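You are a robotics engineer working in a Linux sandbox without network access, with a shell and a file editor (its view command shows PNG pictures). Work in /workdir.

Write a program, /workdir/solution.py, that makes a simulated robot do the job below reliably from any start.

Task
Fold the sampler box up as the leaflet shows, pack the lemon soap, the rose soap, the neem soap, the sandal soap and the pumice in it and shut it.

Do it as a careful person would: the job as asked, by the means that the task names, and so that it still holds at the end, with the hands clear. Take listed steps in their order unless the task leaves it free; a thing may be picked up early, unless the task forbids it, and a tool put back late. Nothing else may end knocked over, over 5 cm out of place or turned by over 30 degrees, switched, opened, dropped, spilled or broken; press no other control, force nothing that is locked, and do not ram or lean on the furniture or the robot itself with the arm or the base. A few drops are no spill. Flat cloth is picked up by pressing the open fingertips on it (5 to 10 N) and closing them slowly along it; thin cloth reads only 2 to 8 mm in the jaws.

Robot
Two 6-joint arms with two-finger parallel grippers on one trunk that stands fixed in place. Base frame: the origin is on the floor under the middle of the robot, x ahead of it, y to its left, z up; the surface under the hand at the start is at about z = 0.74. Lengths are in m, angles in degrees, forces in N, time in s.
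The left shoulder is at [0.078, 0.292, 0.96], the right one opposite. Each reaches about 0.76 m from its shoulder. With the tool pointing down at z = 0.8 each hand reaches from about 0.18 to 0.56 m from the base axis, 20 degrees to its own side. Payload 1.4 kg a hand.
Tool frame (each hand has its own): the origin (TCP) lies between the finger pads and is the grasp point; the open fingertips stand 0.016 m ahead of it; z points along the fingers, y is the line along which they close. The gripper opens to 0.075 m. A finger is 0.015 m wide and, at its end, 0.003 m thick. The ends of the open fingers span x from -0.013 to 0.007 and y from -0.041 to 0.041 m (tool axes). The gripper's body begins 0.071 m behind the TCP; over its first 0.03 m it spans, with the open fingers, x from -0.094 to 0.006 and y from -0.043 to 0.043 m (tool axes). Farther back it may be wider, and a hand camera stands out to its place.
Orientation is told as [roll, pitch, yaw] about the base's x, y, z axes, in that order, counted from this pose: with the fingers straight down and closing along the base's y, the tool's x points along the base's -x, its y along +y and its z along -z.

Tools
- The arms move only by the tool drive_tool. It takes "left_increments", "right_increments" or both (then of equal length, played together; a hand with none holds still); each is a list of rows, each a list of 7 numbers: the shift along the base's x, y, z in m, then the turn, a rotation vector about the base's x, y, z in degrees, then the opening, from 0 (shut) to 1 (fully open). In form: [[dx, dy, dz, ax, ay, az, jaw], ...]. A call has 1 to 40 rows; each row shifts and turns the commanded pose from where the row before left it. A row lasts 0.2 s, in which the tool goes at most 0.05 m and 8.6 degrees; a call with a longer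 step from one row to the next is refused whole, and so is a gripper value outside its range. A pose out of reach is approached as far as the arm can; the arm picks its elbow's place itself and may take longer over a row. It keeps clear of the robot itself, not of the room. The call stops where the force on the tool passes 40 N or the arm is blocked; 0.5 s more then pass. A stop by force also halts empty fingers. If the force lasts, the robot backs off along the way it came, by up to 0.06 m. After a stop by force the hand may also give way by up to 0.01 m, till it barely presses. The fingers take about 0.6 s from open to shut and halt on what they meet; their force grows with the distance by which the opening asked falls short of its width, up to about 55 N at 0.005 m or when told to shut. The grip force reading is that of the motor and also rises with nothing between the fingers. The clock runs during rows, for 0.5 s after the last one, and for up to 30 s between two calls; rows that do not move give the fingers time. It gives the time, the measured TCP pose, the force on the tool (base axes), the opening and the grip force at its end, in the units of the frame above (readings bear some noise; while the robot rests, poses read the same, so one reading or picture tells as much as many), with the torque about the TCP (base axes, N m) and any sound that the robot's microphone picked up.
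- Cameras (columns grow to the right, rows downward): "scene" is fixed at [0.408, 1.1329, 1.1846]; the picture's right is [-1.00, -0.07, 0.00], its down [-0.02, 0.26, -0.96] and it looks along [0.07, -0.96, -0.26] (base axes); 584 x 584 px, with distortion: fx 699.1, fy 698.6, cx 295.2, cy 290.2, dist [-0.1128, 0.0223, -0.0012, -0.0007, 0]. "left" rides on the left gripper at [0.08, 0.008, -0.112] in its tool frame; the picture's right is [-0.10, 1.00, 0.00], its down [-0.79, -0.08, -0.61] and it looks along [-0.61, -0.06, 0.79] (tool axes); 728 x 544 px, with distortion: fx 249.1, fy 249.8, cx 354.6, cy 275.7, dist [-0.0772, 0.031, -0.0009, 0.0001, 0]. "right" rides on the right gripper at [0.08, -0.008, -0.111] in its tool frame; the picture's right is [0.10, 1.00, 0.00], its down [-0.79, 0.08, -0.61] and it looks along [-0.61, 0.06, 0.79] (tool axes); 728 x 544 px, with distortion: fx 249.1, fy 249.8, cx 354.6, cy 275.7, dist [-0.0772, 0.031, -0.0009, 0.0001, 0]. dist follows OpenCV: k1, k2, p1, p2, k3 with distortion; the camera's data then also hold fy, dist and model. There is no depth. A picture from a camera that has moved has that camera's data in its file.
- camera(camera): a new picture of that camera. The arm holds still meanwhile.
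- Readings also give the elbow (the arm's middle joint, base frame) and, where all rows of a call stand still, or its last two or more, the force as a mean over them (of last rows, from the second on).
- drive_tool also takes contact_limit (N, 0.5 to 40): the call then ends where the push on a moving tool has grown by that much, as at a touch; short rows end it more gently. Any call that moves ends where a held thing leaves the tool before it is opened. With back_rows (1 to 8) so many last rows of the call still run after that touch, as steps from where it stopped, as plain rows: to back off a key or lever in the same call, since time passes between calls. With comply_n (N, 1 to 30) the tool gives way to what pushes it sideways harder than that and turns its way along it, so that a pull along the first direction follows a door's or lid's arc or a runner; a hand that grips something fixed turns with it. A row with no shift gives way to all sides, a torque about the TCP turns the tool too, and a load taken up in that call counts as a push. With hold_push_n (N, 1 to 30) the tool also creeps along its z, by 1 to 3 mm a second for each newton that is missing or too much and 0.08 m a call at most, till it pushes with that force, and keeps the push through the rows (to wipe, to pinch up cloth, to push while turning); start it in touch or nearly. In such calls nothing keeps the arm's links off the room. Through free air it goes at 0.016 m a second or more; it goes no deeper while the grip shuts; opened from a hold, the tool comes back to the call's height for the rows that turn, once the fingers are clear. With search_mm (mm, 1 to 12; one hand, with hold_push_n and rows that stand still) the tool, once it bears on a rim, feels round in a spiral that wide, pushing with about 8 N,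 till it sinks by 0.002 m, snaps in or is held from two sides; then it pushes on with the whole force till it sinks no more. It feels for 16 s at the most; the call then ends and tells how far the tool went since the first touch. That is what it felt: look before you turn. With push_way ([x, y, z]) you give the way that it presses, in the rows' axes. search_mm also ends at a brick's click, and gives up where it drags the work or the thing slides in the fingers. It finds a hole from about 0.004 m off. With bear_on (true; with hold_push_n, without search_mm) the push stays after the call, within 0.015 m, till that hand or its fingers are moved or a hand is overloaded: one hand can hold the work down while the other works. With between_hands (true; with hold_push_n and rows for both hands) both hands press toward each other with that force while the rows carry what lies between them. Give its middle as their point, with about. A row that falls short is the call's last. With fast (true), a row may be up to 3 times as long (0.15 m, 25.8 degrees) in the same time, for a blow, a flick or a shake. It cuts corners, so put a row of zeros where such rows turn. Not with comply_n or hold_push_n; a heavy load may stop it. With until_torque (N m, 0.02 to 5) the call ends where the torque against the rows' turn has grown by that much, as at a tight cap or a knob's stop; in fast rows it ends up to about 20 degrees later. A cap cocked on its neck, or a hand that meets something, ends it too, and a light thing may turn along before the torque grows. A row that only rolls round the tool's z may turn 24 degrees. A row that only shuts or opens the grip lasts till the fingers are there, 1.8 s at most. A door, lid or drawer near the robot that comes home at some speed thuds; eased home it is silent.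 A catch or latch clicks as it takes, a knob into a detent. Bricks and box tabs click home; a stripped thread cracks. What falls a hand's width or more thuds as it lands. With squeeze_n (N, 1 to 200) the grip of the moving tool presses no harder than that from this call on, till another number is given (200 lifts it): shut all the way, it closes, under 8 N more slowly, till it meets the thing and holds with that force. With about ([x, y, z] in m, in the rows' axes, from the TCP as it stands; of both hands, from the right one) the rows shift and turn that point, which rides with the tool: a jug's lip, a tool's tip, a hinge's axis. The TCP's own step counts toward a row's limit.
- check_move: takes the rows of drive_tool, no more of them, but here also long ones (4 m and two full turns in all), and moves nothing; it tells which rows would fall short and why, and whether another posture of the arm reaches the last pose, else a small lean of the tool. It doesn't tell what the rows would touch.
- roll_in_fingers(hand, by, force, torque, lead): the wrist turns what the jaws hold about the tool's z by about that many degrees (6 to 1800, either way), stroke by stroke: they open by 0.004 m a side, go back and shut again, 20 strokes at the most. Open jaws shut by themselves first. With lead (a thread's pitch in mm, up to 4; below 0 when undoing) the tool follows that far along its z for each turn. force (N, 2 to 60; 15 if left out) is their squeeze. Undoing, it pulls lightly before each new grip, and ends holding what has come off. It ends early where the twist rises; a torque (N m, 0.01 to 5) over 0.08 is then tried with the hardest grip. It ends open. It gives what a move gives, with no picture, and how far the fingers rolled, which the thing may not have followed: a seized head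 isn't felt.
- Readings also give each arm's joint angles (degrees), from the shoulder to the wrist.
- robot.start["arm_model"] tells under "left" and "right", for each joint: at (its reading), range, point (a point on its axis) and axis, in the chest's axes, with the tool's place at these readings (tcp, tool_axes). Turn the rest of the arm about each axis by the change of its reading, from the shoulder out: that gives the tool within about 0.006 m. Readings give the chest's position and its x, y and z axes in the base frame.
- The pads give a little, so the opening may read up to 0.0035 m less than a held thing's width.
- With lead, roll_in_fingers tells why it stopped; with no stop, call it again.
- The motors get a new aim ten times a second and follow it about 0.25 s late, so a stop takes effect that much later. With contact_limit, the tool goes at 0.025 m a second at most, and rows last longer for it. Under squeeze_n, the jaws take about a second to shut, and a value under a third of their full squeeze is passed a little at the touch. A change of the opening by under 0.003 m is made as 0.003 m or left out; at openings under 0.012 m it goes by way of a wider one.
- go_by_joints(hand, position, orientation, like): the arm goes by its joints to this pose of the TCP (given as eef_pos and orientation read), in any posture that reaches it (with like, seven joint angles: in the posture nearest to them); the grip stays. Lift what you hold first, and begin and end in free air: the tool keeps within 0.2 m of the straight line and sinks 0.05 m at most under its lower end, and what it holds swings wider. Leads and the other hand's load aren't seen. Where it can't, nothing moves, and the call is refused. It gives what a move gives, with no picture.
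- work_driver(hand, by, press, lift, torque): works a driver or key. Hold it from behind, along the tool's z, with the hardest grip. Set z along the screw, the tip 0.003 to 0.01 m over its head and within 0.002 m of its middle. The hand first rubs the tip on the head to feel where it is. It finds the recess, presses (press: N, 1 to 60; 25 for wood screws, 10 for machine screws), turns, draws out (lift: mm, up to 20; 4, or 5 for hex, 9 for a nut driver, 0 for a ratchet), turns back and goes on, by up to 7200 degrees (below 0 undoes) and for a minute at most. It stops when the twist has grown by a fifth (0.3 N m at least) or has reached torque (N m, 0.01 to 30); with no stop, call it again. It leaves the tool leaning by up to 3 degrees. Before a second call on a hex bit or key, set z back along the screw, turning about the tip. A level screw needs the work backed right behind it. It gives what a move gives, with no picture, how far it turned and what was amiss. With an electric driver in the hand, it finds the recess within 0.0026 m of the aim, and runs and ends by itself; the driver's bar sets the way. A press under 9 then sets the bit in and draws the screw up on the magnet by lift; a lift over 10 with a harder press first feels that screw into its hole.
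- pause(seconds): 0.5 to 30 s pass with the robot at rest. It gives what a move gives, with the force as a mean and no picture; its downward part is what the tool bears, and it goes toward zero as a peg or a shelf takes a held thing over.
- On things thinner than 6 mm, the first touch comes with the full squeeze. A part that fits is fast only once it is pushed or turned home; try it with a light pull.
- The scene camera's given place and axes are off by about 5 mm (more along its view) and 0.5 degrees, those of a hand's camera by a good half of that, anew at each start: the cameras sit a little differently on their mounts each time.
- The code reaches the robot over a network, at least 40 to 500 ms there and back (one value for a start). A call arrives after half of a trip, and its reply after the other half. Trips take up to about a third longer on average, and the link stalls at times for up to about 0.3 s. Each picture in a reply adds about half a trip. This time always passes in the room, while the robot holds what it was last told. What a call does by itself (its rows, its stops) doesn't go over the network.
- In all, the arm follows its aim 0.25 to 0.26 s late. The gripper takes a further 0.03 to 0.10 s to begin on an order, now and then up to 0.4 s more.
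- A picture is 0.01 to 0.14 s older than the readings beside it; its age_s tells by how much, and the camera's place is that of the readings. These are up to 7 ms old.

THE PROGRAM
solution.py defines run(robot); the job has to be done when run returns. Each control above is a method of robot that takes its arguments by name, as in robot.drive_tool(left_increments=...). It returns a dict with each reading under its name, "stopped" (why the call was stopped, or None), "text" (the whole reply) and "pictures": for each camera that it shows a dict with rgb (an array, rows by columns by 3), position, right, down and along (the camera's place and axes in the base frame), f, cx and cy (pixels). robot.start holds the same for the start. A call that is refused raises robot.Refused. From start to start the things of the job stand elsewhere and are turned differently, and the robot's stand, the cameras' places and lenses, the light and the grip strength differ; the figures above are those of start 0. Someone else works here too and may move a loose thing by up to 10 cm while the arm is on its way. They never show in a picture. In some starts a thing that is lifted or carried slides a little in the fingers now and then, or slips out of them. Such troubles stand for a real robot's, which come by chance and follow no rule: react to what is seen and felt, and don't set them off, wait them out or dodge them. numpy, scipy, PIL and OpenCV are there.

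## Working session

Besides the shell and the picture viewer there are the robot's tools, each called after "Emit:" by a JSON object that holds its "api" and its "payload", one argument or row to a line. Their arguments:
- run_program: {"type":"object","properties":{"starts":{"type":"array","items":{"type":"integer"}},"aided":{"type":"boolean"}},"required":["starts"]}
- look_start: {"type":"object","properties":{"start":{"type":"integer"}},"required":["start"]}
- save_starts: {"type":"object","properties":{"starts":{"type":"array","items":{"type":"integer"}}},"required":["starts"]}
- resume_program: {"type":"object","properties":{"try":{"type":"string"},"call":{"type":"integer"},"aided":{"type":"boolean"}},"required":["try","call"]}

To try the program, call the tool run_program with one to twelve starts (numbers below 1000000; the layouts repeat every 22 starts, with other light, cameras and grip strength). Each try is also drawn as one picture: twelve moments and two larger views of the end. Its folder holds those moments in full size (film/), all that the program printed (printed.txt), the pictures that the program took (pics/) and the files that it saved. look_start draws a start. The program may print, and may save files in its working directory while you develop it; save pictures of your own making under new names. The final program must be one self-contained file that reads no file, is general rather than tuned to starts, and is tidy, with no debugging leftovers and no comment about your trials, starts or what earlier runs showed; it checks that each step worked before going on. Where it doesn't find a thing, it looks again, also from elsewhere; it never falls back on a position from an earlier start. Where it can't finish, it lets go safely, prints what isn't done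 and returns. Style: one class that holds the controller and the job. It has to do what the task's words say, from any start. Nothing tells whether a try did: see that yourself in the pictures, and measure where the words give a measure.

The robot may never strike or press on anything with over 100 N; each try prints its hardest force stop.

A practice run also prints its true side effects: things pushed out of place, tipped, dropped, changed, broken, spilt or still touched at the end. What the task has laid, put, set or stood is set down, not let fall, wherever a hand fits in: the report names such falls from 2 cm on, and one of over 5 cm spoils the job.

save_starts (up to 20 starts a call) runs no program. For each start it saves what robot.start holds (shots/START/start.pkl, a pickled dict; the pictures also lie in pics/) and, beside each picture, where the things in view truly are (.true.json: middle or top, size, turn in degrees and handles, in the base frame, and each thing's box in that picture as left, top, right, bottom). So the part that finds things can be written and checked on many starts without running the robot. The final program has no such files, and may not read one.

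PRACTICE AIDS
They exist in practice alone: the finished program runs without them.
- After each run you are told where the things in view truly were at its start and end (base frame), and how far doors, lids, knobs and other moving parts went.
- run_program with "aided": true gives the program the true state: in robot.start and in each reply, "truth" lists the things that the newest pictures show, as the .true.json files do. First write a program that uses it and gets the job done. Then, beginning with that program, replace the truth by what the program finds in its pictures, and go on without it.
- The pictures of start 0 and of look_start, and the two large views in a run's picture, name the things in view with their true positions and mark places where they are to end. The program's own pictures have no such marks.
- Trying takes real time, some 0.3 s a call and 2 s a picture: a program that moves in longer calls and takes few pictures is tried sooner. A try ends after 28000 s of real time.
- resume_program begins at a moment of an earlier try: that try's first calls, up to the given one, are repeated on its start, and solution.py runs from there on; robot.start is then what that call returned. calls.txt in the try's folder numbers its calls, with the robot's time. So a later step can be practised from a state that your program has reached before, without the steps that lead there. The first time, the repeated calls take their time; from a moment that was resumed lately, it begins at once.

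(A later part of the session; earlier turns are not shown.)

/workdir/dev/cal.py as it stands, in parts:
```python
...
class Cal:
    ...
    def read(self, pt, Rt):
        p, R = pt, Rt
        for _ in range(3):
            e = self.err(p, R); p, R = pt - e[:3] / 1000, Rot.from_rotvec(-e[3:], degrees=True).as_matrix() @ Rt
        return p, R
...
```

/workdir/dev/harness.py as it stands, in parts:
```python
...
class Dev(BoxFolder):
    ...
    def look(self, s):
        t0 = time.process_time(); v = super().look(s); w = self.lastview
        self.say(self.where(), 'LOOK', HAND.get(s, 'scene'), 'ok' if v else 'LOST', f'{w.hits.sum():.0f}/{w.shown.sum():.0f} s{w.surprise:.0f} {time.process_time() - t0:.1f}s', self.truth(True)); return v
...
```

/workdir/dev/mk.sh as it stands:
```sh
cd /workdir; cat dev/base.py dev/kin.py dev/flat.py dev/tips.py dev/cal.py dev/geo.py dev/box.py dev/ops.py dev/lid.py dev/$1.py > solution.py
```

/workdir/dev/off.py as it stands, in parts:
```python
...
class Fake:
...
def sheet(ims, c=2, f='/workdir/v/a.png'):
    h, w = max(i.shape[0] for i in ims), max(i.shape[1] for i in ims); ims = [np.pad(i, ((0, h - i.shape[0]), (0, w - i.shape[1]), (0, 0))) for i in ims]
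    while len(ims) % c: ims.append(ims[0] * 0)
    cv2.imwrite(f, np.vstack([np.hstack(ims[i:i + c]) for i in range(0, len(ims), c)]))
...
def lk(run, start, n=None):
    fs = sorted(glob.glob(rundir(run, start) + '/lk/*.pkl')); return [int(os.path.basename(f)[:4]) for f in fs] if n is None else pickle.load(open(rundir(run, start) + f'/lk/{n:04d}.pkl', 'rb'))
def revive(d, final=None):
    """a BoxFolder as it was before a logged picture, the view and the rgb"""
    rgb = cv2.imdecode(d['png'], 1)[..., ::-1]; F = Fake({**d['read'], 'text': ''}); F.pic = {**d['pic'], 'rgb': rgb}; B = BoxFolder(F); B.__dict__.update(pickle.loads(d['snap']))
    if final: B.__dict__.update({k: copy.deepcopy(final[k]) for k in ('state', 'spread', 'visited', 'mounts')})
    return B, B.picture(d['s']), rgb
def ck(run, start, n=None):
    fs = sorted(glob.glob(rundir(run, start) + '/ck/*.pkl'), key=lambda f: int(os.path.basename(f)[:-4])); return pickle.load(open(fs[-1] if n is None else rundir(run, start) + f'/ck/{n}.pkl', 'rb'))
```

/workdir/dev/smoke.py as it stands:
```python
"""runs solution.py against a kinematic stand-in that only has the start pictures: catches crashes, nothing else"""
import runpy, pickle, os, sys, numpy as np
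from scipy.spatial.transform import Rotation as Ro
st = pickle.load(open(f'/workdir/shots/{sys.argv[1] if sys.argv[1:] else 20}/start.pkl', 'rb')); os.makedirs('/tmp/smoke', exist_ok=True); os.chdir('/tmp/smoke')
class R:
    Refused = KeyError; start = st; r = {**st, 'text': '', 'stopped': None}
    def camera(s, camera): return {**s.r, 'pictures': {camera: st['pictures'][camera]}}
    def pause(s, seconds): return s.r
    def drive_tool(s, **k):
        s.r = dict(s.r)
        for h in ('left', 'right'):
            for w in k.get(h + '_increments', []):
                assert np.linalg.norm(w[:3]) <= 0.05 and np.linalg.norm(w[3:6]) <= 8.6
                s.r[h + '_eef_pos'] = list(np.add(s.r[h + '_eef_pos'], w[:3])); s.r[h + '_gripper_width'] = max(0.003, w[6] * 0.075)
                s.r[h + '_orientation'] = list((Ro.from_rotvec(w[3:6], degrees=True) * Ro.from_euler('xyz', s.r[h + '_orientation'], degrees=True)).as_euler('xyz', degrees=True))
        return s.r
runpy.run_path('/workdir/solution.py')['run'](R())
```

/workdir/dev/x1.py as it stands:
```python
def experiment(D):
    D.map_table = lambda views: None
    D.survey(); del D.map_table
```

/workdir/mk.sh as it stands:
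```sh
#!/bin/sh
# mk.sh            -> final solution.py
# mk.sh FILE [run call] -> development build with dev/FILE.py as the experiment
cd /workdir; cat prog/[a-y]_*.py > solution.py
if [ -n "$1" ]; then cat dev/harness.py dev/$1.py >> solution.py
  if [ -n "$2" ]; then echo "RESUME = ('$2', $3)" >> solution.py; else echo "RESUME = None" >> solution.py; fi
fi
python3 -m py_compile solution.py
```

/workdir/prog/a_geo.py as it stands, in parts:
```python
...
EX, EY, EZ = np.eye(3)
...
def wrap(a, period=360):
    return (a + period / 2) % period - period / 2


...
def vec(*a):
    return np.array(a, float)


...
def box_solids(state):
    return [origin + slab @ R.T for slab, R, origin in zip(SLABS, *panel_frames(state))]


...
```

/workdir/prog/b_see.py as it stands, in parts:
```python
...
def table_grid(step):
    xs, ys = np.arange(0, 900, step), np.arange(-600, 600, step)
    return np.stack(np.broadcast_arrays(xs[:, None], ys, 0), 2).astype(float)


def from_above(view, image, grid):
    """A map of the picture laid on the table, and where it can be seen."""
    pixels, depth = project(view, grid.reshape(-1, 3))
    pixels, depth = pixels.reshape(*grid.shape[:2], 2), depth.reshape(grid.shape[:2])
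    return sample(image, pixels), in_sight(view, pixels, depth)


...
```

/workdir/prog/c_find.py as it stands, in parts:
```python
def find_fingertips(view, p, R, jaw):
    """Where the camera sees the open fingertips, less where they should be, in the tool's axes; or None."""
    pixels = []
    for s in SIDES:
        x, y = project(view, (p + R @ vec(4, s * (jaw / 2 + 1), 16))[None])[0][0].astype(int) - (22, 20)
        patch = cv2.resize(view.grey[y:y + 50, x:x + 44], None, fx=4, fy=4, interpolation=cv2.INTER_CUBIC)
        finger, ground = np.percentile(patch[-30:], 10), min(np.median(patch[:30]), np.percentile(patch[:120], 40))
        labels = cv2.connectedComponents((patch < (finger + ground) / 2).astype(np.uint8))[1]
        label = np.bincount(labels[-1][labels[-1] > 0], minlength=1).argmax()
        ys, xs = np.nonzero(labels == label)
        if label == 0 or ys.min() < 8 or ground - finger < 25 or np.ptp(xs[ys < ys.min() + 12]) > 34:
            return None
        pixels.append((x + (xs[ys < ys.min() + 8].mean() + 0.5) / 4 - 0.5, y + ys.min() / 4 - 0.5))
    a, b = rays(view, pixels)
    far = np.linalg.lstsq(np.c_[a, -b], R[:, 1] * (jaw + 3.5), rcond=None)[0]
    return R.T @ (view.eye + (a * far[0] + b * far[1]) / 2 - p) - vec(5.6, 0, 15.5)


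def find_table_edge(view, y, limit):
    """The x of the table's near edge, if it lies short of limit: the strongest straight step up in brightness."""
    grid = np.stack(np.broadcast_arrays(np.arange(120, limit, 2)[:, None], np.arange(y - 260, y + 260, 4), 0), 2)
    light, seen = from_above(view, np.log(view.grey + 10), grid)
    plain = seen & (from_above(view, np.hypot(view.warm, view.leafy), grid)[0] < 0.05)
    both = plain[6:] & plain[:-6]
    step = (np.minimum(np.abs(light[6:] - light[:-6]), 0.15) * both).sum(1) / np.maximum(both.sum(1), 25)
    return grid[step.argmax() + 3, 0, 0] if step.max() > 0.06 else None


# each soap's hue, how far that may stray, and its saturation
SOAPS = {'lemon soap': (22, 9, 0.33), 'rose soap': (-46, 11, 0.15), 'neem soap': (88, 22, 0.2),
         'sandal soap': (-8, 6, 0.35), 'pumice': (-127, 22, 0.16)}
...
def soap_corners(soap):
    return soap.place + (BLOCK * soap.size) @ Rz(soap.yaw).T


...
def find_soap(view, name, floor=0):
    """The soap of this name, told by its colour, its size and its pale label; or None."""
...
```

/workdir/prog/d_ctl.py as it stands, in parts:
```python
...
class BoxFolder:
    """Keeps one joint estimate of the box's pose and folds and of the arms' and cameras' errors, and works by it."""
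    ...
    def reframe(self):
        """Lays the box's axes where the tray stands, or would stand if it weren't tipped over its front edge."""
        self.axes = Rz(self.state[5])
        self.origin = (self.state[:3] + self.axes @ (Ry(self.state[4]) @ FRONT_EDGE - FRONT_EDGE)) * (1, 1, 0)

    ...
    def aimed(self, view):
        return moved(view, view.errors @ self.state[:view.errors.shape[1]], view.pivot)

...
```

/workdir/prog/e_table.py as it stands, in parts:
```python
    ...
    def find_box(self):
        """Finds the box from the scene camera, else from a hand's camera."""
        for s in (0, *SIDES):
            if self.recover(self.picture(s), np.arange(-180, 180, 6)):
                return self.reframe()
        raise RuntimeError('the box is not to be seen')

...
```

Emit:
{"api": "run_program", "payload": {
  "starts": [2,14,19,21],
  "aided": true
}}

```text
start 2: the program ran to its end; ended at 28 s after 23 calls; force stops 0; side effects: none; picture: runs/072_start2/film.png
truly, at the start (base frame, m): sampler box middle [0.464, -0.068, 0.741], turned 84.0 degrees; lemon soap middle [0.292, 0.175, 0.749], turned -82.0 degrees; sampler box inside top [0.462, -0.067, 0.743], turned 84.0 degrees; rose soap middle [0.388, -0.307, 0.749], turned 58.0 degrees; neem soap middle [0.218, 0.152, 0.749], turned 132.0 degrees; sandal soap middle [0.287, -0.242, 0.749], turned -108.0 degrees; pumice middle [0.385, 0.175, 0.749], turned 57.0 degrees; sampler box right lid wing middle [0.299, 0.047, 0.741], turned to 0.0 degrees (shut 90.0, open 0.0); sampler box right back ear middle [0.388, 0.048, 0.741], turned to 0.0 degrees (shut 90.0, open 0.0); sampler box lid middle [0.292, -0.048, 0.741], turned to -0.0 degrees (shut 90.0, open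 0.0); sampler box back wall middle [0.375, -0.058, 0.741], turned to -0.0 degrees (shut 90.0, open 0.0); sampler box left lid wing middle [0.278, -0.143, 0.741], turned to 0.0 degrees (shut 90.0, open 0.0); sampler box right side middle [0.476, 0.038, 0.741], turned to -0.0 degrees (shut 90.0, open 0.0); sampler box lid flap middle [0.213, -0.04, 0.741], turned to 0.0 degrees (shut 90.0, open 0.0); sampler box left back ear middle [0.364, -0.163, 0.741], turned to 0.0 degrees (shut 90.0, open 0.0); sampler box left side middle [0.452, -0.173, 0.741], turned to -0.0 degrees (shut 90.0, open 0.0)
truly, at the end (base frame, m): sampler box middle [0.464, -0.068, 0.741], turned 84.0 degrees; lemon soap middle [0.292, 0.175, 0.749], turned -82.0 degrees; sampler box inside top [0.462, -0.067, 0.743], turned 84.0 degrees; rose soap middle [0.388, -0.307, 0.749], turned 58.0 degrees; neem soap middle [0.218, 0.152, 0.749], turned 132.0 degrees; sandal soap middle [0.287, -0.242, 0.749], turned -108.0 degrees; pumice middle [0.385, 0.175, 0.749], turned 57.0 degrees; sampler box back wall middle [0.375, -0.058, 0.741], turned to -0.0 degrees (shut 90.0, open 0.0); sampler box left back ear middle [0.364, -0.163, 0.741], turned to 0.0 degrees (shut 90.0, open 0.0); sampler box left side middle [0.452, -0.173, 0.741], turned to -0.0 degrees (shut 90.0, open 0.0); sampler box lid middle [0.292, -0.048, 0.741], turned to -0.0 degrees (shut 90.0, open 0.0); sampler box left lid wing middle [0.278, -0.143, 0.741], turned to 0.0 degrees (shut 90.0, open 0.0); sampler box right back ear middle [0.388, 0.048, 0.741], turned to 0.0 degrees (shut 90.0, open 0.0); sampler box right side middle [0.476, 0.038, 0.741], turned to -0.0 degrees (shut 90.0, open 0.0); sampler box right lid wing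 middle [0.299, 0.047, 0.741], turned to 0.0 degrees (shut 90.0, open 0.0); sampler box front wall middle [0.553, -0.077, 0.741], turned to -0.0 degrees (shut 90.0, open 0.0)
truly, parts that move: sampler box right lid wing turns from 90 (shut) to 0 (open) degrees: 0 at the start, 0 to 0 on the way, 0 at the end; sampler box right back ear turns from 90 (shut) to 0 (open) degrees: 0 at the start, 0 to 0 on the way, 0 at the end; sampler box lid turns from 90 (shut) to 0 (open) degrees: -0 at the start, -0 to -0 on the way, -0 at the end; sampler box back wall turns from 90 (shut) to 0 (open) degrees: -0 at the start, -0 to -0 on the way, -0 at the end; sampler box left lid wing turns from 90 (shut) to 0 (open) degrees: 0 at the start, 0 to 0 on the way, 0 at the end; sampler box right side turns from 90 (shut) to 0 (open) degrees: -0 at the start, -0 to -0 on the way, -0 at the end; sampler box lid flap turns from 90 (shut) to 0 (open) degrees: 0 at the start, 0 to 0 on the way, 0 at the end; sampler box left back ear turns from 90 (shut) to 0 (open) degrees: 0 at the start, 0 to 0 on the way, 0 at the end

start 14: the program ran to its end; ended at 30 s after 23 calls; force stops 0; side effects: none; picture: runs/072_start14/film.png
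truly, at the start (base frame, m): sampler box middle [0.453, -0.155, 0.741], turned -100.0 degrees; lemon soap middle [0.709, 0.011, 0.749], turned 147.0 degrees; sampler box inside top [0.454, -0.155, 0.743], turned -100.0 degrees; rose soap middle [0.427, -0.352, 0.749], turned 37.0 degrees; neem soap middle [0.569, 0.017, 0.749], turned -59.0 degrees; sandal soap middle [0.524, -0.386, 0.749], turned 147.0 degrees; pumice middle [0.384, 0.109, 0.749], turned 50.0 degrees; sampler box left front ear middle [0.382, -0.035, 0.741], turned to -0.0 degrees (shut 90.0, open 0.0); sampler box right front ear middle [0.345, -0.244, 0.741], turned to -0.0 degrees (shut 90.0, open 0.0); sampler box left side middle [0.471, -0.05, 0.741], turned to -0.0 degrees (shut 90.0, open 0.0); sampler box inner wall middle [0.31, -0.13, 0.741], turned to -0.0 degrees (shut 90.0, open 0.0); sampler box wall top middle [0.337, -0.135, 0.741], turned to -0.0 degrees (shut 90.0, open 0.0); sampler box front wall middle [0.365, -0.139, 0.741], turned to -0.0 degrees (shut 90.0, open 0.0); sampler box right side middle [0.435, -0.259, 0.741], turned to -0.0 degrees (shut 90.0, open 0.0); sampler box left back ear middle [0.558, -0.065, 0.741], turned to 0.0 degrees (shut 90.0, open 0.0); sampler box right back ear middle [0.522, -0.274, 0.741], turned to 0.0 degrees (shut 90.0, open 0.0)
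truly, at the end (base frame, m): sampler box middle [0.453, -0.155, 0.741], turned -100.0 degrees; lemon soap middle [0.709, 0.011, 0.749], turned 147.0 degrees; sampler box inside top [0.454, -0.155, 0.743], turned -100.0 degrees; rose soap middle [0.427, -0.352, 0.749], turned 37.0 degrees; neem soap middle [0.569, 0.017, 0.749], turned -59.0 degrees; sandal soap middle [0.524, -0.386, 0.749], turned 147.0 degrees; pumice middle [0.384, 0.109, 0.749], turned 50.0 degrees; sampler box front wall middle [0.365, -0.139, 0.741], turned to -0.0 degrees (shut 90.0, open 0.0); sampler box wall top middle [0.337, -0.135, 0.741], turned to -0.0 degrees (shut 90.0, open 0.0); sampler box inner wall middle [0.31, -0.13, 0.741], turned to -0.0 degrees (shut 90.0, open 0.0); sampler box left front ear middle [0.382, -0.035, 0.741], turned to -0.0 degrees (shut 90.0, open 0.0); sampler box right front ear middle [0.345, -0.244, 0.741], turned to -0.0 degrees (shut 90.0, open 0.0); sampler box left side middle [0.471, -0.05, 0.741], turned to -0.0 degrees (shut 90.0, open 0.0); sampler box right side middle [0.435, -0.259, 0.741], turned to -0.0 degrees (shut 90.0, open 0.0); sampler box back wall middle [0.541, -0.17, 0.741], turned to -0.0 degrees (shut 90.0, open 0.0); sampler box left back ear middle [0.558, -0.065, 0.741], turned to 0.0 degrees (shut 90.0, open 0.0)
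truly, parts that move: sampler box left front ear turns from 90 (shut) to 0 (open) degrees: -0 at the start, -0 to -0 on the way, -0 at the end; sampler box right front ear turns from 90 (shut) to 0 (open) degrees: -0 at the start, -0 to -0 on the way, -0 at the end; sampler box left side turns from 90 (shut) to 0 (open) degrees: -0 at the start, -0 to -0 on the way, -0 at the end; sampler box inner wall turns from 90 (shut) to 0 (open) degrees: -0 at the start, -0 to -0 on the way, -0 at the end; sampler box wall top turns from 90 (shut) to 0 (open) degrees: -0 at the start, -0 to -0 on the way, -0 at the end; sampler box front wall turns from 90 (shut) to 0 (open) degrees: -0 at the start, -0 to -0 on the way, -0 at the end; sampler box right side turns from 90 (shut) to 0 (open) degrees: -0 at the start, -0 to -0 on the way, -0 at the end; sampler box left back ear turns from 90 (shut) to 0 (open) degrees: 0 at the start, 0 to 0 on the way, 0 at the end

start 19: the program ran to its end; ended at 23 s after 22 calls; force stops 0; side effects: none; picture: runs/072_start19/film.png
truly, at the start (base frame, m): sampler box middle [0.396, 0.035, 0.741], turned -104.0 degrees; lemon soap middle [0.503, 0.334, 0.749], turned 13.0 degrees; sampler box inside top [0.398, 0.034, 0.743], turned -104.0 degrees; rose soap middle [0.383, -0.178, 0.749], turned -13.0 degrees; neem soap middle [0.607, 0.293, 0.749], turned -144.0 degrees; sandal soap middle [0.485, -0.22, 0.749], turned -87.0 degrees; pumice middle [0.376, 0.251, 0.749], turned -40.0 degrees; sampler box right side middle [0.37, -0.068, 0.741], turned to -0.0 degrees (shut 90.0, open 0.0); sampler box right front ear middle [0.282, -0.045, 0.741], turned to -0.0 degrees (shut 90.0, open 0.0); sampler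 box right back ear middle [0.456, -0.09, 0.741], turned to 0.0 degrees (shut 90.0, open 0.0); sampler box front wall middle [0.31, 0.057, 0.741], turned to -0.0 degrees (shut 90.0, open 0.0); sampler box wall top middle [0.283, 0.064, 0.741], turned to -0.0 degrees (shut 90.0, open 0.0); sampler box inner wall middle [0.256, 0.071, 0.741], turned to -0.0 degrees (shut 90.0, open 0.0); sampler box back wall middle [0.483, 0.013, 0.741], turned to -0.0 degrees (shut 90.0, open 0.0); sampler box right lid wing middle [0.543, -0.101, 0.741], turned to 0.0 degrees (shut 90.0, open 0.0); sampler box left side middle [0.423, 0.138, 0.741], turned to -0.0 degrees (shut 90.0, open 0.0)
truly, at the end (base frame, m): sampler box middle [0.396, 0.035, 0.741], turned -104.0 degrees; lemon soap middle [0.503, 0.334, 0.749], turned 13.0 degrees; sampler box inside top [0.398, 0.034, 0.743], turned -104.0 degrees; rose soap middle [0.383, -0.178, 0.749], turned -13.0 degrees; neem soap middle [0.607, 0.293, 0.749], turned -144.0 degrees; sandal soap middle [0.485, -0.22, 0.749], turned -87.0 degrees; pumice middle [0.376, 0.251, 0.749], turned -40.0 degrees; sampler box front wall middle [0.31, 0.057, 0.741], turned to -0.0 degrees (shut 90.0, open 0.0); sampler box left side middle [0.423, 0.138, 0.741], turned to -0.0 degrees (shut 90.0, open 0.0); sampler box wall top middle [0.283, 0.064, 0.741], turned to -0.0 degrees (shut 90.0, open 0.0); sampler box left front ear middle [0.335, 0.16, 0.741], turned to -0.0 degrees (shut 90.0, open 0.0); sampler box inner wall middle [0.256, 0.071, 0.741], turned to -0.0 degrees (shut 90.0, open 0.0); sampler box back wall middle [0.483, 0.013, 0.741], turned to -0.0 degrees (shut 90.0, open 0.0); sampler box left back ear middle [0.508, 0.115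, 0.741], turned to 0.0 degrees (shut 90.0, open 0.0); sampler box right side middle [0.37, -0.068, 0.741], turned to -0.0 degrees (shut 90.0, open 0.0); sampler box right front ear middle [0.282, -0.045, 0.741], turned to -0.0 degrees (shut 90.0, open 0.0)
truly, parts that move: sampler box right side turns from 90 (shut) to 0 (open) degrees: -0 at the start, -0 to -0 on the way, -0 at the end; sampler box right front ear turns from 90 (shut) to 0 (open) degrees: -0 at the start, -0 to -0 on the way, -0 at the end; sampler box right back ear turns from 90 (shut) to 0 (open) degrees: 0 at the start, 0 to 0 on the way, 0 at the end; sampler box front wall turns from 90 (shut) to 0 (open) degrees: -0 at the start, -0 to -0 on the way, -0 at the end; sampler box wall top turns from 90 (shut) to 0 (open) degrees: -0 at the start, -0 to -0 on the way, -0 at the end; sampler box inner wall turns from 90 (shut) to 0 (open) degrees: -0 at the start, -0 to -0 on the way, -0 at the end; sampler box back wall turns from 90 (shut) to 0 (open) degrees: -0 at the start, -0 to -0 on the way, -0 at the end; sampler box right lid wing turns from 90 (shut) to 0 (open) degrees: 0 at the start, 0 to 0 on the way, 0 at the end

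start 21: the program ran to its end; ended at 32 s after 23 calls; force stops 0; side effects: none; picture: runs/072_start21/film.png
truly, at the start (base frame, m): sampler box middle [0.466, -0.124, 0.741], turned -121.0 degrees; lemon soap middle [0.419, 0.082, 0.749], turned 40.0 degrees; sampler box inside top [0.467, -0.125, 0.743], turned -121.0 degrees; rose soap middle [0.522, -0.41, 0.749], turned 44.0 degrees; neem soap middle [0.542, 0.071, 0.749], turned 70.0 degrees; sandal soap middle [0.424, -0.34, 0.749], turned -32.0 degrees; pumice middle [0.62, 0.054, 0.749], turned 37.0 degrees; sampler box right side middle [0.411, -0.215, 0.741], turned to -0.0 degrees (shut 90.0, open 0.0); sampler box right front ear middle [0.334, -0.168, 0.741], turned to -0.0 degrees (shut 90.0, open 0.0); sampler box inner wall middle [0.342, -0.049, 0.741], turned to -0.0 degrees (shut 90.0, open 0.0); sampler box right back ear middle [0.487, -0.261, 0.741], turned to 0.0 degrees (shut 90.0, open 0.0); sampler box left front ear middle [0.443, 0.014, 0.741], turned to -0.0 degrees (shut 90.0, open 0.0); sampler box wall top middle [0.366, -0.063, 0.741], turned to -0.0 degrees (shut 90.0, open 0.0); sampler box front wall middle [0.389, -0.078, 0.741], turned to -0.0 degrees (shut 90.0, open 0.0); sampler box back wall middle [0.542, -0.17, 0.741], turned to -0.0 degrees (shut 90.0, open 0.0); sampler box right lid wing middle [0.567, -0.297, 0.741], turned to 0.0 degrees (shut 90.0, open 0.0)
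truly, at the end (base frame, m): sampler box middle [0.466, -0.124, 0.741], turned -121.0 degrees; lemon soap middle [0.419, 0.082, 0.749], turned 40.0 degrees; sampler box inside top [0.467, -0.125, 0.743], turned -121.0 degrees; rose soap middle [0.522, -0.41, 0.749], turned 44.0 degrees; neem soap middle [0.542, 0.071, 0.749], turned 70.0 degrees; sandal soap middle [0.424, -0.34, 0.749], turned -32.0 degrees; pumice middle [0.62, 0.054, 0.749], turned 37.0 degrees; sampler box front wall middle [0.389, -0.078, 0.741], turned to -0.0 degrees (shut 90.0, open 0.0); sampler box right front ear middle [0.334, -0.168, 0.741], turned to -0.0 degrees (shut 90.0, open 0.0); sampler box wall top middle [0.366, -0.063, 0.741], turned to -0.0 degrees (shut 90.0, open 0.0); sampler box inner wall middle [0.342, -0.049, 0.741], turned to -0.0 degrees (shut 90.0, open 0.0); sampler box right side middle [0.411, -0.215, 0.741], turned to -0.0 degrees (shut 90.0, open 0.0); sampler box left front ear middle [0.443, 0.014, 0.741], turned to -0.0 degrees (shut 90.0, open 0.0); sampler box back wall middle [0.542, -0.17, 0.741], turned to -0.0 degrees (shut 90.0, open 0.0); sampler box left side middle [0.521, -0.033, 0.741], turned to -0.0 degrees (shut 90.0, open 0.0); sampler box right back ear middle [0.487, -0.261, 0.741], turned to 0.0 degrees (shut 90.0, open 0.0)
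truly, parts that move: sampler box right side turns from 90 (shut) to 0 (open) degrees: -0 at the start, -0 to -0 on the way, -0 at the end; sampler box right front ear turns from 90 (shut) to 0 (open) degrees: -0 at the start, -0 to -0 on the way, -0 at the end; sampler box inner wall turns from 90 (shut) to 0 (open) degrees: -0 at the start, -0 to -0 on the way, -0 at the end; sampler box right back ear turns from 90 (shut) to 0 (open) degrees: 0 at the start, 0 to 0 on the way, 0 at the end; sampler box left front ear turns from 90 (shut) to 0 (open) degrees: -0 at the start, -0 to -0 on the way, -0 at the end; sampler box wall top turns from 90 (shut) to 0 (open) degrees: -0 at the start, -0 to -0 on the way, -0 at the end; sampler box front wall turns from 90 (shut) to 0 (open) degrees: -0 at the start, -0 to -0 on the way, -0 at the end; sampler box back wall turns from 90 (shut) to 0 (open) degrees: -0 at the start, -0 to -0 on the way, -0 at the end
```

```bash
cd /workdir && ls runs | tail -6 && grep -h LOOK runs/072_start2/log.txt | cut -c1-140; for s in 14 19 21; do echo; grep -h "LOOK\|!" runs/072_start$s/log.txt | awk '{print $5,$6,$7,$8,$10,$11}' | tr '\n' ';'; done
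```

```text
069_start20
070_start20
072_start14
072_start19
072_start2
072_start21
#2 t0 survey:3<experiment:2 LOOK left ok 227/230 s2 0.1s [464,-68,174 e-3,+5,-0.5]
#3 t0 survey:3<experiment:2 LOOK right ok 213/214 s2 0.1s [464,-68,174 e-1,+5,-0.4]
#4 t0 survey:3<experiment:2 LOOK scene ok 138/138 s0 0.1s [464,-68,174 e-1,+5,-0.4]
#7 t7 survey:11<experiment:2 LOOK left ok 188/190 s2 0.1s [464,-68,174 e-1,+5,-0.4]
#9 t9 survey:11<experiment:2 LOOK left ok 149/152 s3 0.1s [464,-68,174 e-1,+5,-0.4]
#11 t12 survey:11<experiment:2 LOOK left ok 188/190 s3 0.1s [464,-68,174 e-1,+4,-0.4]
#13 t14 survey:11<experiment:2 LOOK left ok 156/156 s3 0.1s [464,-68,174 e-2,+4,-0.3]
#16 t20 survey:11<experiment:2 LOOK right ok 184/185 s2 0.1s [464,-68,174 e-1,+4,-0.3]
#18 t23 survey:11<experiment:2 LOOK right ok 156/160 s2 0.1s [464,-68,174 e-0,+4,-0.2]
#20 t25 survey:11<experiment:2 LOOK right ok 251/255 s2 0.1s [464,-68,174 e-1,+4,-0.3]
#22 t28 survey:11<experiment:2 LOOK right ok 148/159 s2 0.1s [464,-68,174 e-1,+4,-0.3]
#23 t28 survey:12<experiment:2 LOOK scene ok 138/138 s0 0.1s [464,-68,174 e-1,+4,-0.3]

left ok 139/140 s2 [453,-155,-10 e-3,-8,+0.4];right ok 172/172 s2 [453,-155,-10 e-5,-7,+0.4];scene ok 193/193 s0 [453,-155,-10 e-5,-7,+0.4];left ok 153/154 s4 [453,-155,-10 e-4,-7,+0.4];left ok 154/157 s3 [453,-155,-10 e-5,-6,+0.4];left ok 180/183 s3 [453,-155,-10 e-5,-6,+0.4];left ok 229/231 s4 [453,-155,-10 e-5,-6,+0.3];right ok 199/201 s2 [453,-155,-10 e-5,-6,+0.3];right ok 111/113 s3 [453,-155,-10 e-7,-6,+0.3];right ok 217/232 s4 [453,-155,-10 e-7,-5,+0.3];right ok 142/144 s4 [453,-155,-10 e-7,-5,+0.2];scene ok 187/187 s0 [453,-155,-10 e-7,-5,+0.3];
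left ok 187/187 s2 [396,35,-14 e+7,-6,-0.6];right ok 179/182 s4 [396,35,-14 e+3,-5,-0.5];scene ok 195/195 s0 [396,35,-14 e+3,-5,-0.5];right ok 215/217 s4 [396,35,-14 e+2,-5,-0.5];right ok 135/138 s7 [396,35,-14 e-1,-5,-0.5];right ok 218/222 s2 [396,35,-14 e-1,-4,-0.5];right ok 177/179 s4 [396,35,-14 e-2,-4,-0.6];left ok 185/187 s4 [396,35,-14 e-1,-4,-0.6];left ok 148/151 s4 [396,35,-14 e-2,-4,-0.6];left ok 198/210 s3 [396,35,-14 e-2,-4,-0.6];left ok 170/180 s2 [396,35,-14 e-2,-4,-0.6];scene ok 164/164 s0 [396,35,-14 e-2,-4,-0.6];
left ok 155/155 s2 [466,-124,-31 e+1,-1,+0.4];right ok 199/200 s4 [466,-124,-31 e+4,-1,+0.2];scene ok 193/193 s0 [466,-124,-31 e+4,-1,+0.2];left ok 178/178 s1 [466,-124,-31 e+5,-1,+0.1];left ok 129/131 s3 [466,-124,-31 e+4,-1,+0.2];left ok 168/169 s1 [466,-124,-31 e+4,-2,+0.1];left ok 212/224 s3 [466,-124,-31 e+4,-2,+0.1];right ok 210/211 s1 [466,-124,-31 e+4,-2,+0.1];right ok 124/127 s2 [466,-124,-31 e+3,-2,+0.1];right ok 215/219 s2 [466,-124,-31 e+3,-1,+0.0];right ok 146/148 s2 [466,-124,-31 e+3,-1,+0.0];scene ok 183/183 s0 [466,-124,-31 e+3,-1,+0.0];
```

```bash
cd /workdir
cat > /tmp/m.py <<'E'
exec(open('/workdir/dev/off.py').read())
run,st=sys.argv[1:3]; fin=ck(run,st); ims=[]
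for n in lk(run,st)[1:]:
    B,v,rgb=revive(lk(run,st,n),fin); a=B.aimed(v); g=table_grid(3)
    im=np.dstack([from_above(a,rgb[...,c].astype(np.float32),g)[0] for c in (2,1,0)]); seen=from_above(a,a.grey,g)[1]
    im[~seen]*=0.3; ims.append(np.ascontiguousarray(im[::-1,::-1].astype(np.uint8)))
sheet(ims,4)
E
python3 /tmp/m.py 72 2
```

```text
(no output)
```

View /workdir/v/a.png

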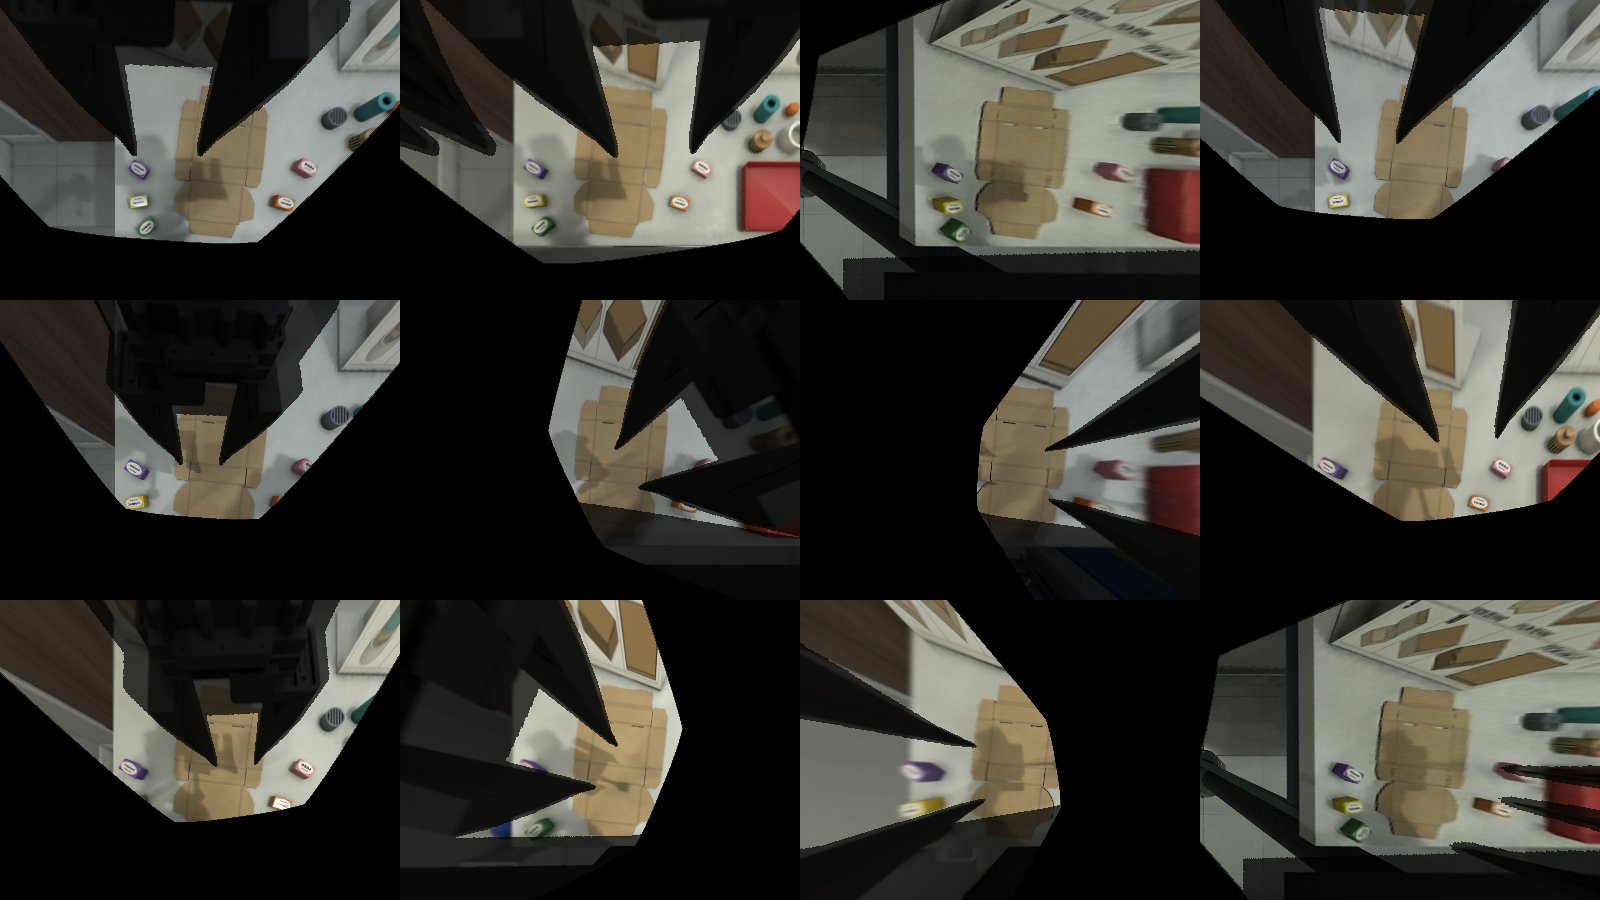

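```bash
cd /workdir && python3 - <<'E'
t=open('prog/c_find.py').read()
a=t.index('def find_table_edge'); b=t.index("# each soap's hue")
t=t[:a]+'''def table_edge(views, outward, middle):
    """How far the table reaches from a point on it in a direction: to the straight step that most pictures show."""
    reach, along = np.arange(60, 560, 3), np.arange(-220, 220, 5)
    grid = middle + reach[:, None, None] * outward + along[:, None] * np.cross(EZ, outward)
    total, count = 0, 0
    for view in views:
        light, seen = from_above(view, np.log(view.grey + 10), grid)
        tint = from_above(view, np.hypot(view.warm, view.leafy), grid)[0]
        plain = (seen & (tint < 0.05))[:-4] & seen[4:] & (from_above(view, view.card, grid)[0] < 0.5)[4:]
        total += (np.clip(np.abs(light[4:] - light[:-4]) - 0.02, 0, 0.1) * plain).sum(1)
        count += plain.sum(1)
    step = np.convolve(total / (count + 30), np.ones(3) / 3, 'same')
    return reach[2 + np.argmax(step > 0.75 * step.max())] + 3


def bare_table(view):
    """The cells of the table's map where a picture shows plain table."""
    light = np.log(view.grey + 10)
    plain = (cv2.morphologyEx(light, cv2.MORPH_GRADIENT, np.ones((3, 3))) < 0.16) & (np.hypot(view.warm, view.leafy) < 0.05)
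    bare, seen = from_above(view, plain.astype(np.float32), GRID)
    return cv2.morphologyEx((seen & (bare > 0.9)).astype(np.uint8), cv2.MORPH_OPEN, np.ones((7, 7)))


def cells(points):
    index = np.round((points[..., :2] - GRID[0, 0, :2]) / CELL).astype(np.int32)
    return np.clip(index, 0, np.array(GRID.shape[:2], np.int32) - 1)


def footprint(solids):
    """The cells of the table's map that lie under the solids."""
    mask = np.zeros(GRID.shape[:2], np.uint8)
    for solid in solids:
        cv2.fillConvexPoly(mask, cv2.convexHull(cells(solid)[:, ::-1].copy()), 1)
    return mask > 0


def distance_to(mask):
    return cv2.distanceTransform((~mask).astype(np.uint8), cv2.DIST_L2, 5) * CELL


def lookup(table, points):
    return table[tuple(np.moveaxis(cells(points), -1, 0))]


'''+t[b:]
t=t.replace("\n\ndef find_fingertips","\n\nCELL = 4\nGRID = table_grid(CELL)\n\n\ndef find_fingertips",1)
open('prog/c_find.py','w').write(t)
E
head -8 prog/c_find.py
cat > /tmp/m2.py <<'E'
exec(open('/workdir/dev/off.py').read())
ims=[]
def one(tag,B,views):
    soaps={}
    for v in views:
        for n in SOAPS:
            s=find_soap(v,n)
            if s and (n not in soaps or (s.whole,-s.blur)>(soaps[n].whole,-soaps[n].blur)): soaps[n]=s
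    mid=B.origin
    near=mid[0]-table_edge(views,-EX,mid); left=mid[1]+table_edge(views,EY,vec(near+240,mid[1],0))
    bare=np.sum([bare_table(v) for v in views],0)
    own=distance_to(footprint(box_solids(B.state)+[soap_corners(s) for s in soaps.values()]))<25
    im=np.dstack([np.minimum(bare*60+60*(bare>0),255)]*3).astype(np.uint8); im[own&(bare==0)]=(0,120,200)
    im[cells(vec(near,0))[0]]=(0,0,255); im[:,cells(vec(0,left))[1]]=(0,0,255)
    im=np.ascontiguousarray(im[::-1,::-1]); cv2.putText(im,f'{tag} {near:.0f} {left:.0f} n{len(soaps)}',(5,215),0,0.55,(0,255,255),2); ims.append(im); return soaps
if sys.argv[1]=='shots':
  for k in list(range(22))+[33,44]:
    st=pickle.load(open(f'/workdir/shots/{k}/start.pkl','rb')); F=Fake({**st,'text':''}); F.camera=lambda camera:{'pictures':st['pictures'],'text':''}; B=BoxFolder(F); B.find_box()
    V=[B.look(s) for s in (1,-1,0)]; one(k,B,[B.aimed(v) for v in V if v])
  sheet(ims,6)
else:
  for st in sys.argv[2:]:
    run=sys.argv[1]; fin=ck(run,st); V=[]
    for n in lk(run,st)[1:]: B,v,rgb=revive(lk(run,st,n),fin); V.append(B.aimed(v))
    B.reframe(); S=one(st,B,V); print(st,[(n[:3],(s.place[:2]-np.array(fin['ts'][n]['centre'][:2])*1000).round().tolist(),round(wrap(s.yaw-fin['ts'][n]['yaw'],180)),round(s.match,2)) for n,s in S.items()])
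  sheet([cv2.resize(i,None,fx=2,fy=2,interpolation=0) for i in ims],2)
E
python3 /tmp/m2.py shots
```

```text
def find_fingertips(view, p, R, jaw):
    """Where the camera sees the open fingertips, less where they should be, in the tool's axes; or None."""
    pixels = []
    for s in SIDES:
        x, y = project(view, (p + R @ vec(4, s * (jaw / 2 + 1), 16))[None])[0][0].astype(int) - (22, 20)
        patch = cv2.resize(view.grey[y:y + 50, x:x + 44], None, fx=4, fy=4, interpolation=cv2.INTER_CUBIC)
        finger, ground = np.percentile(patch[-30:], 10), min(np.median(patch[:30]), np.percentile(patch[:120], 40))
        labels = cv2.connectedComponents((patch < (finger + ground) / 2).astype(np.uint8))[1]Traceback (most recent call last):
  File "/tmp/m2.py", line 19, in <module>
    V=[B.look(s) for s in (1,-1,0)]; one(k,B,[B.aimed(v) for v in V if v])
                                     ~~~^^^^^^^^^^^^^^^^^^^^^^^^^^^^^^^^^^
  File "/tmp/m2.py", line 11, in one
    bare=np.sum([bare_table(v) for v in views],0)
                 ~~~~~~~~~~^^^
  File "<string>", line 582, in bare_table
NameError: name 'GRID' is not defined
```

View /workdir/v/a.png

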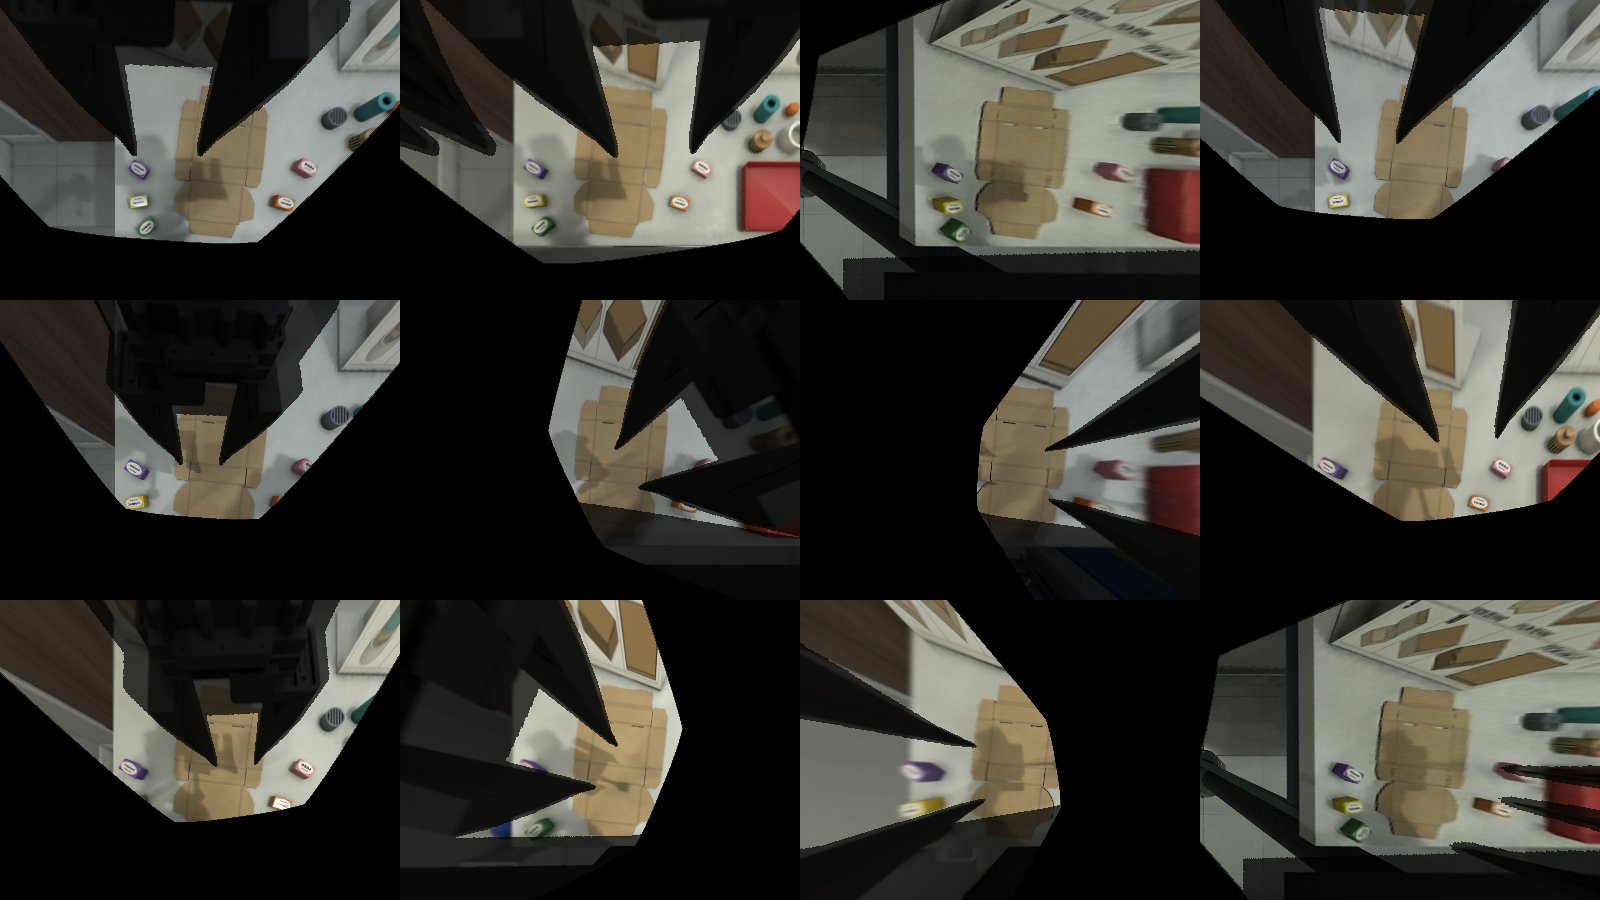

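```bash
cd /workdir && sed -i '1i CELL = 4\nGRID = table_grid(CELL)\n\n' prog/c_find.py && python3 /tmp/m2.py shots && echo done
```

```text
done
```

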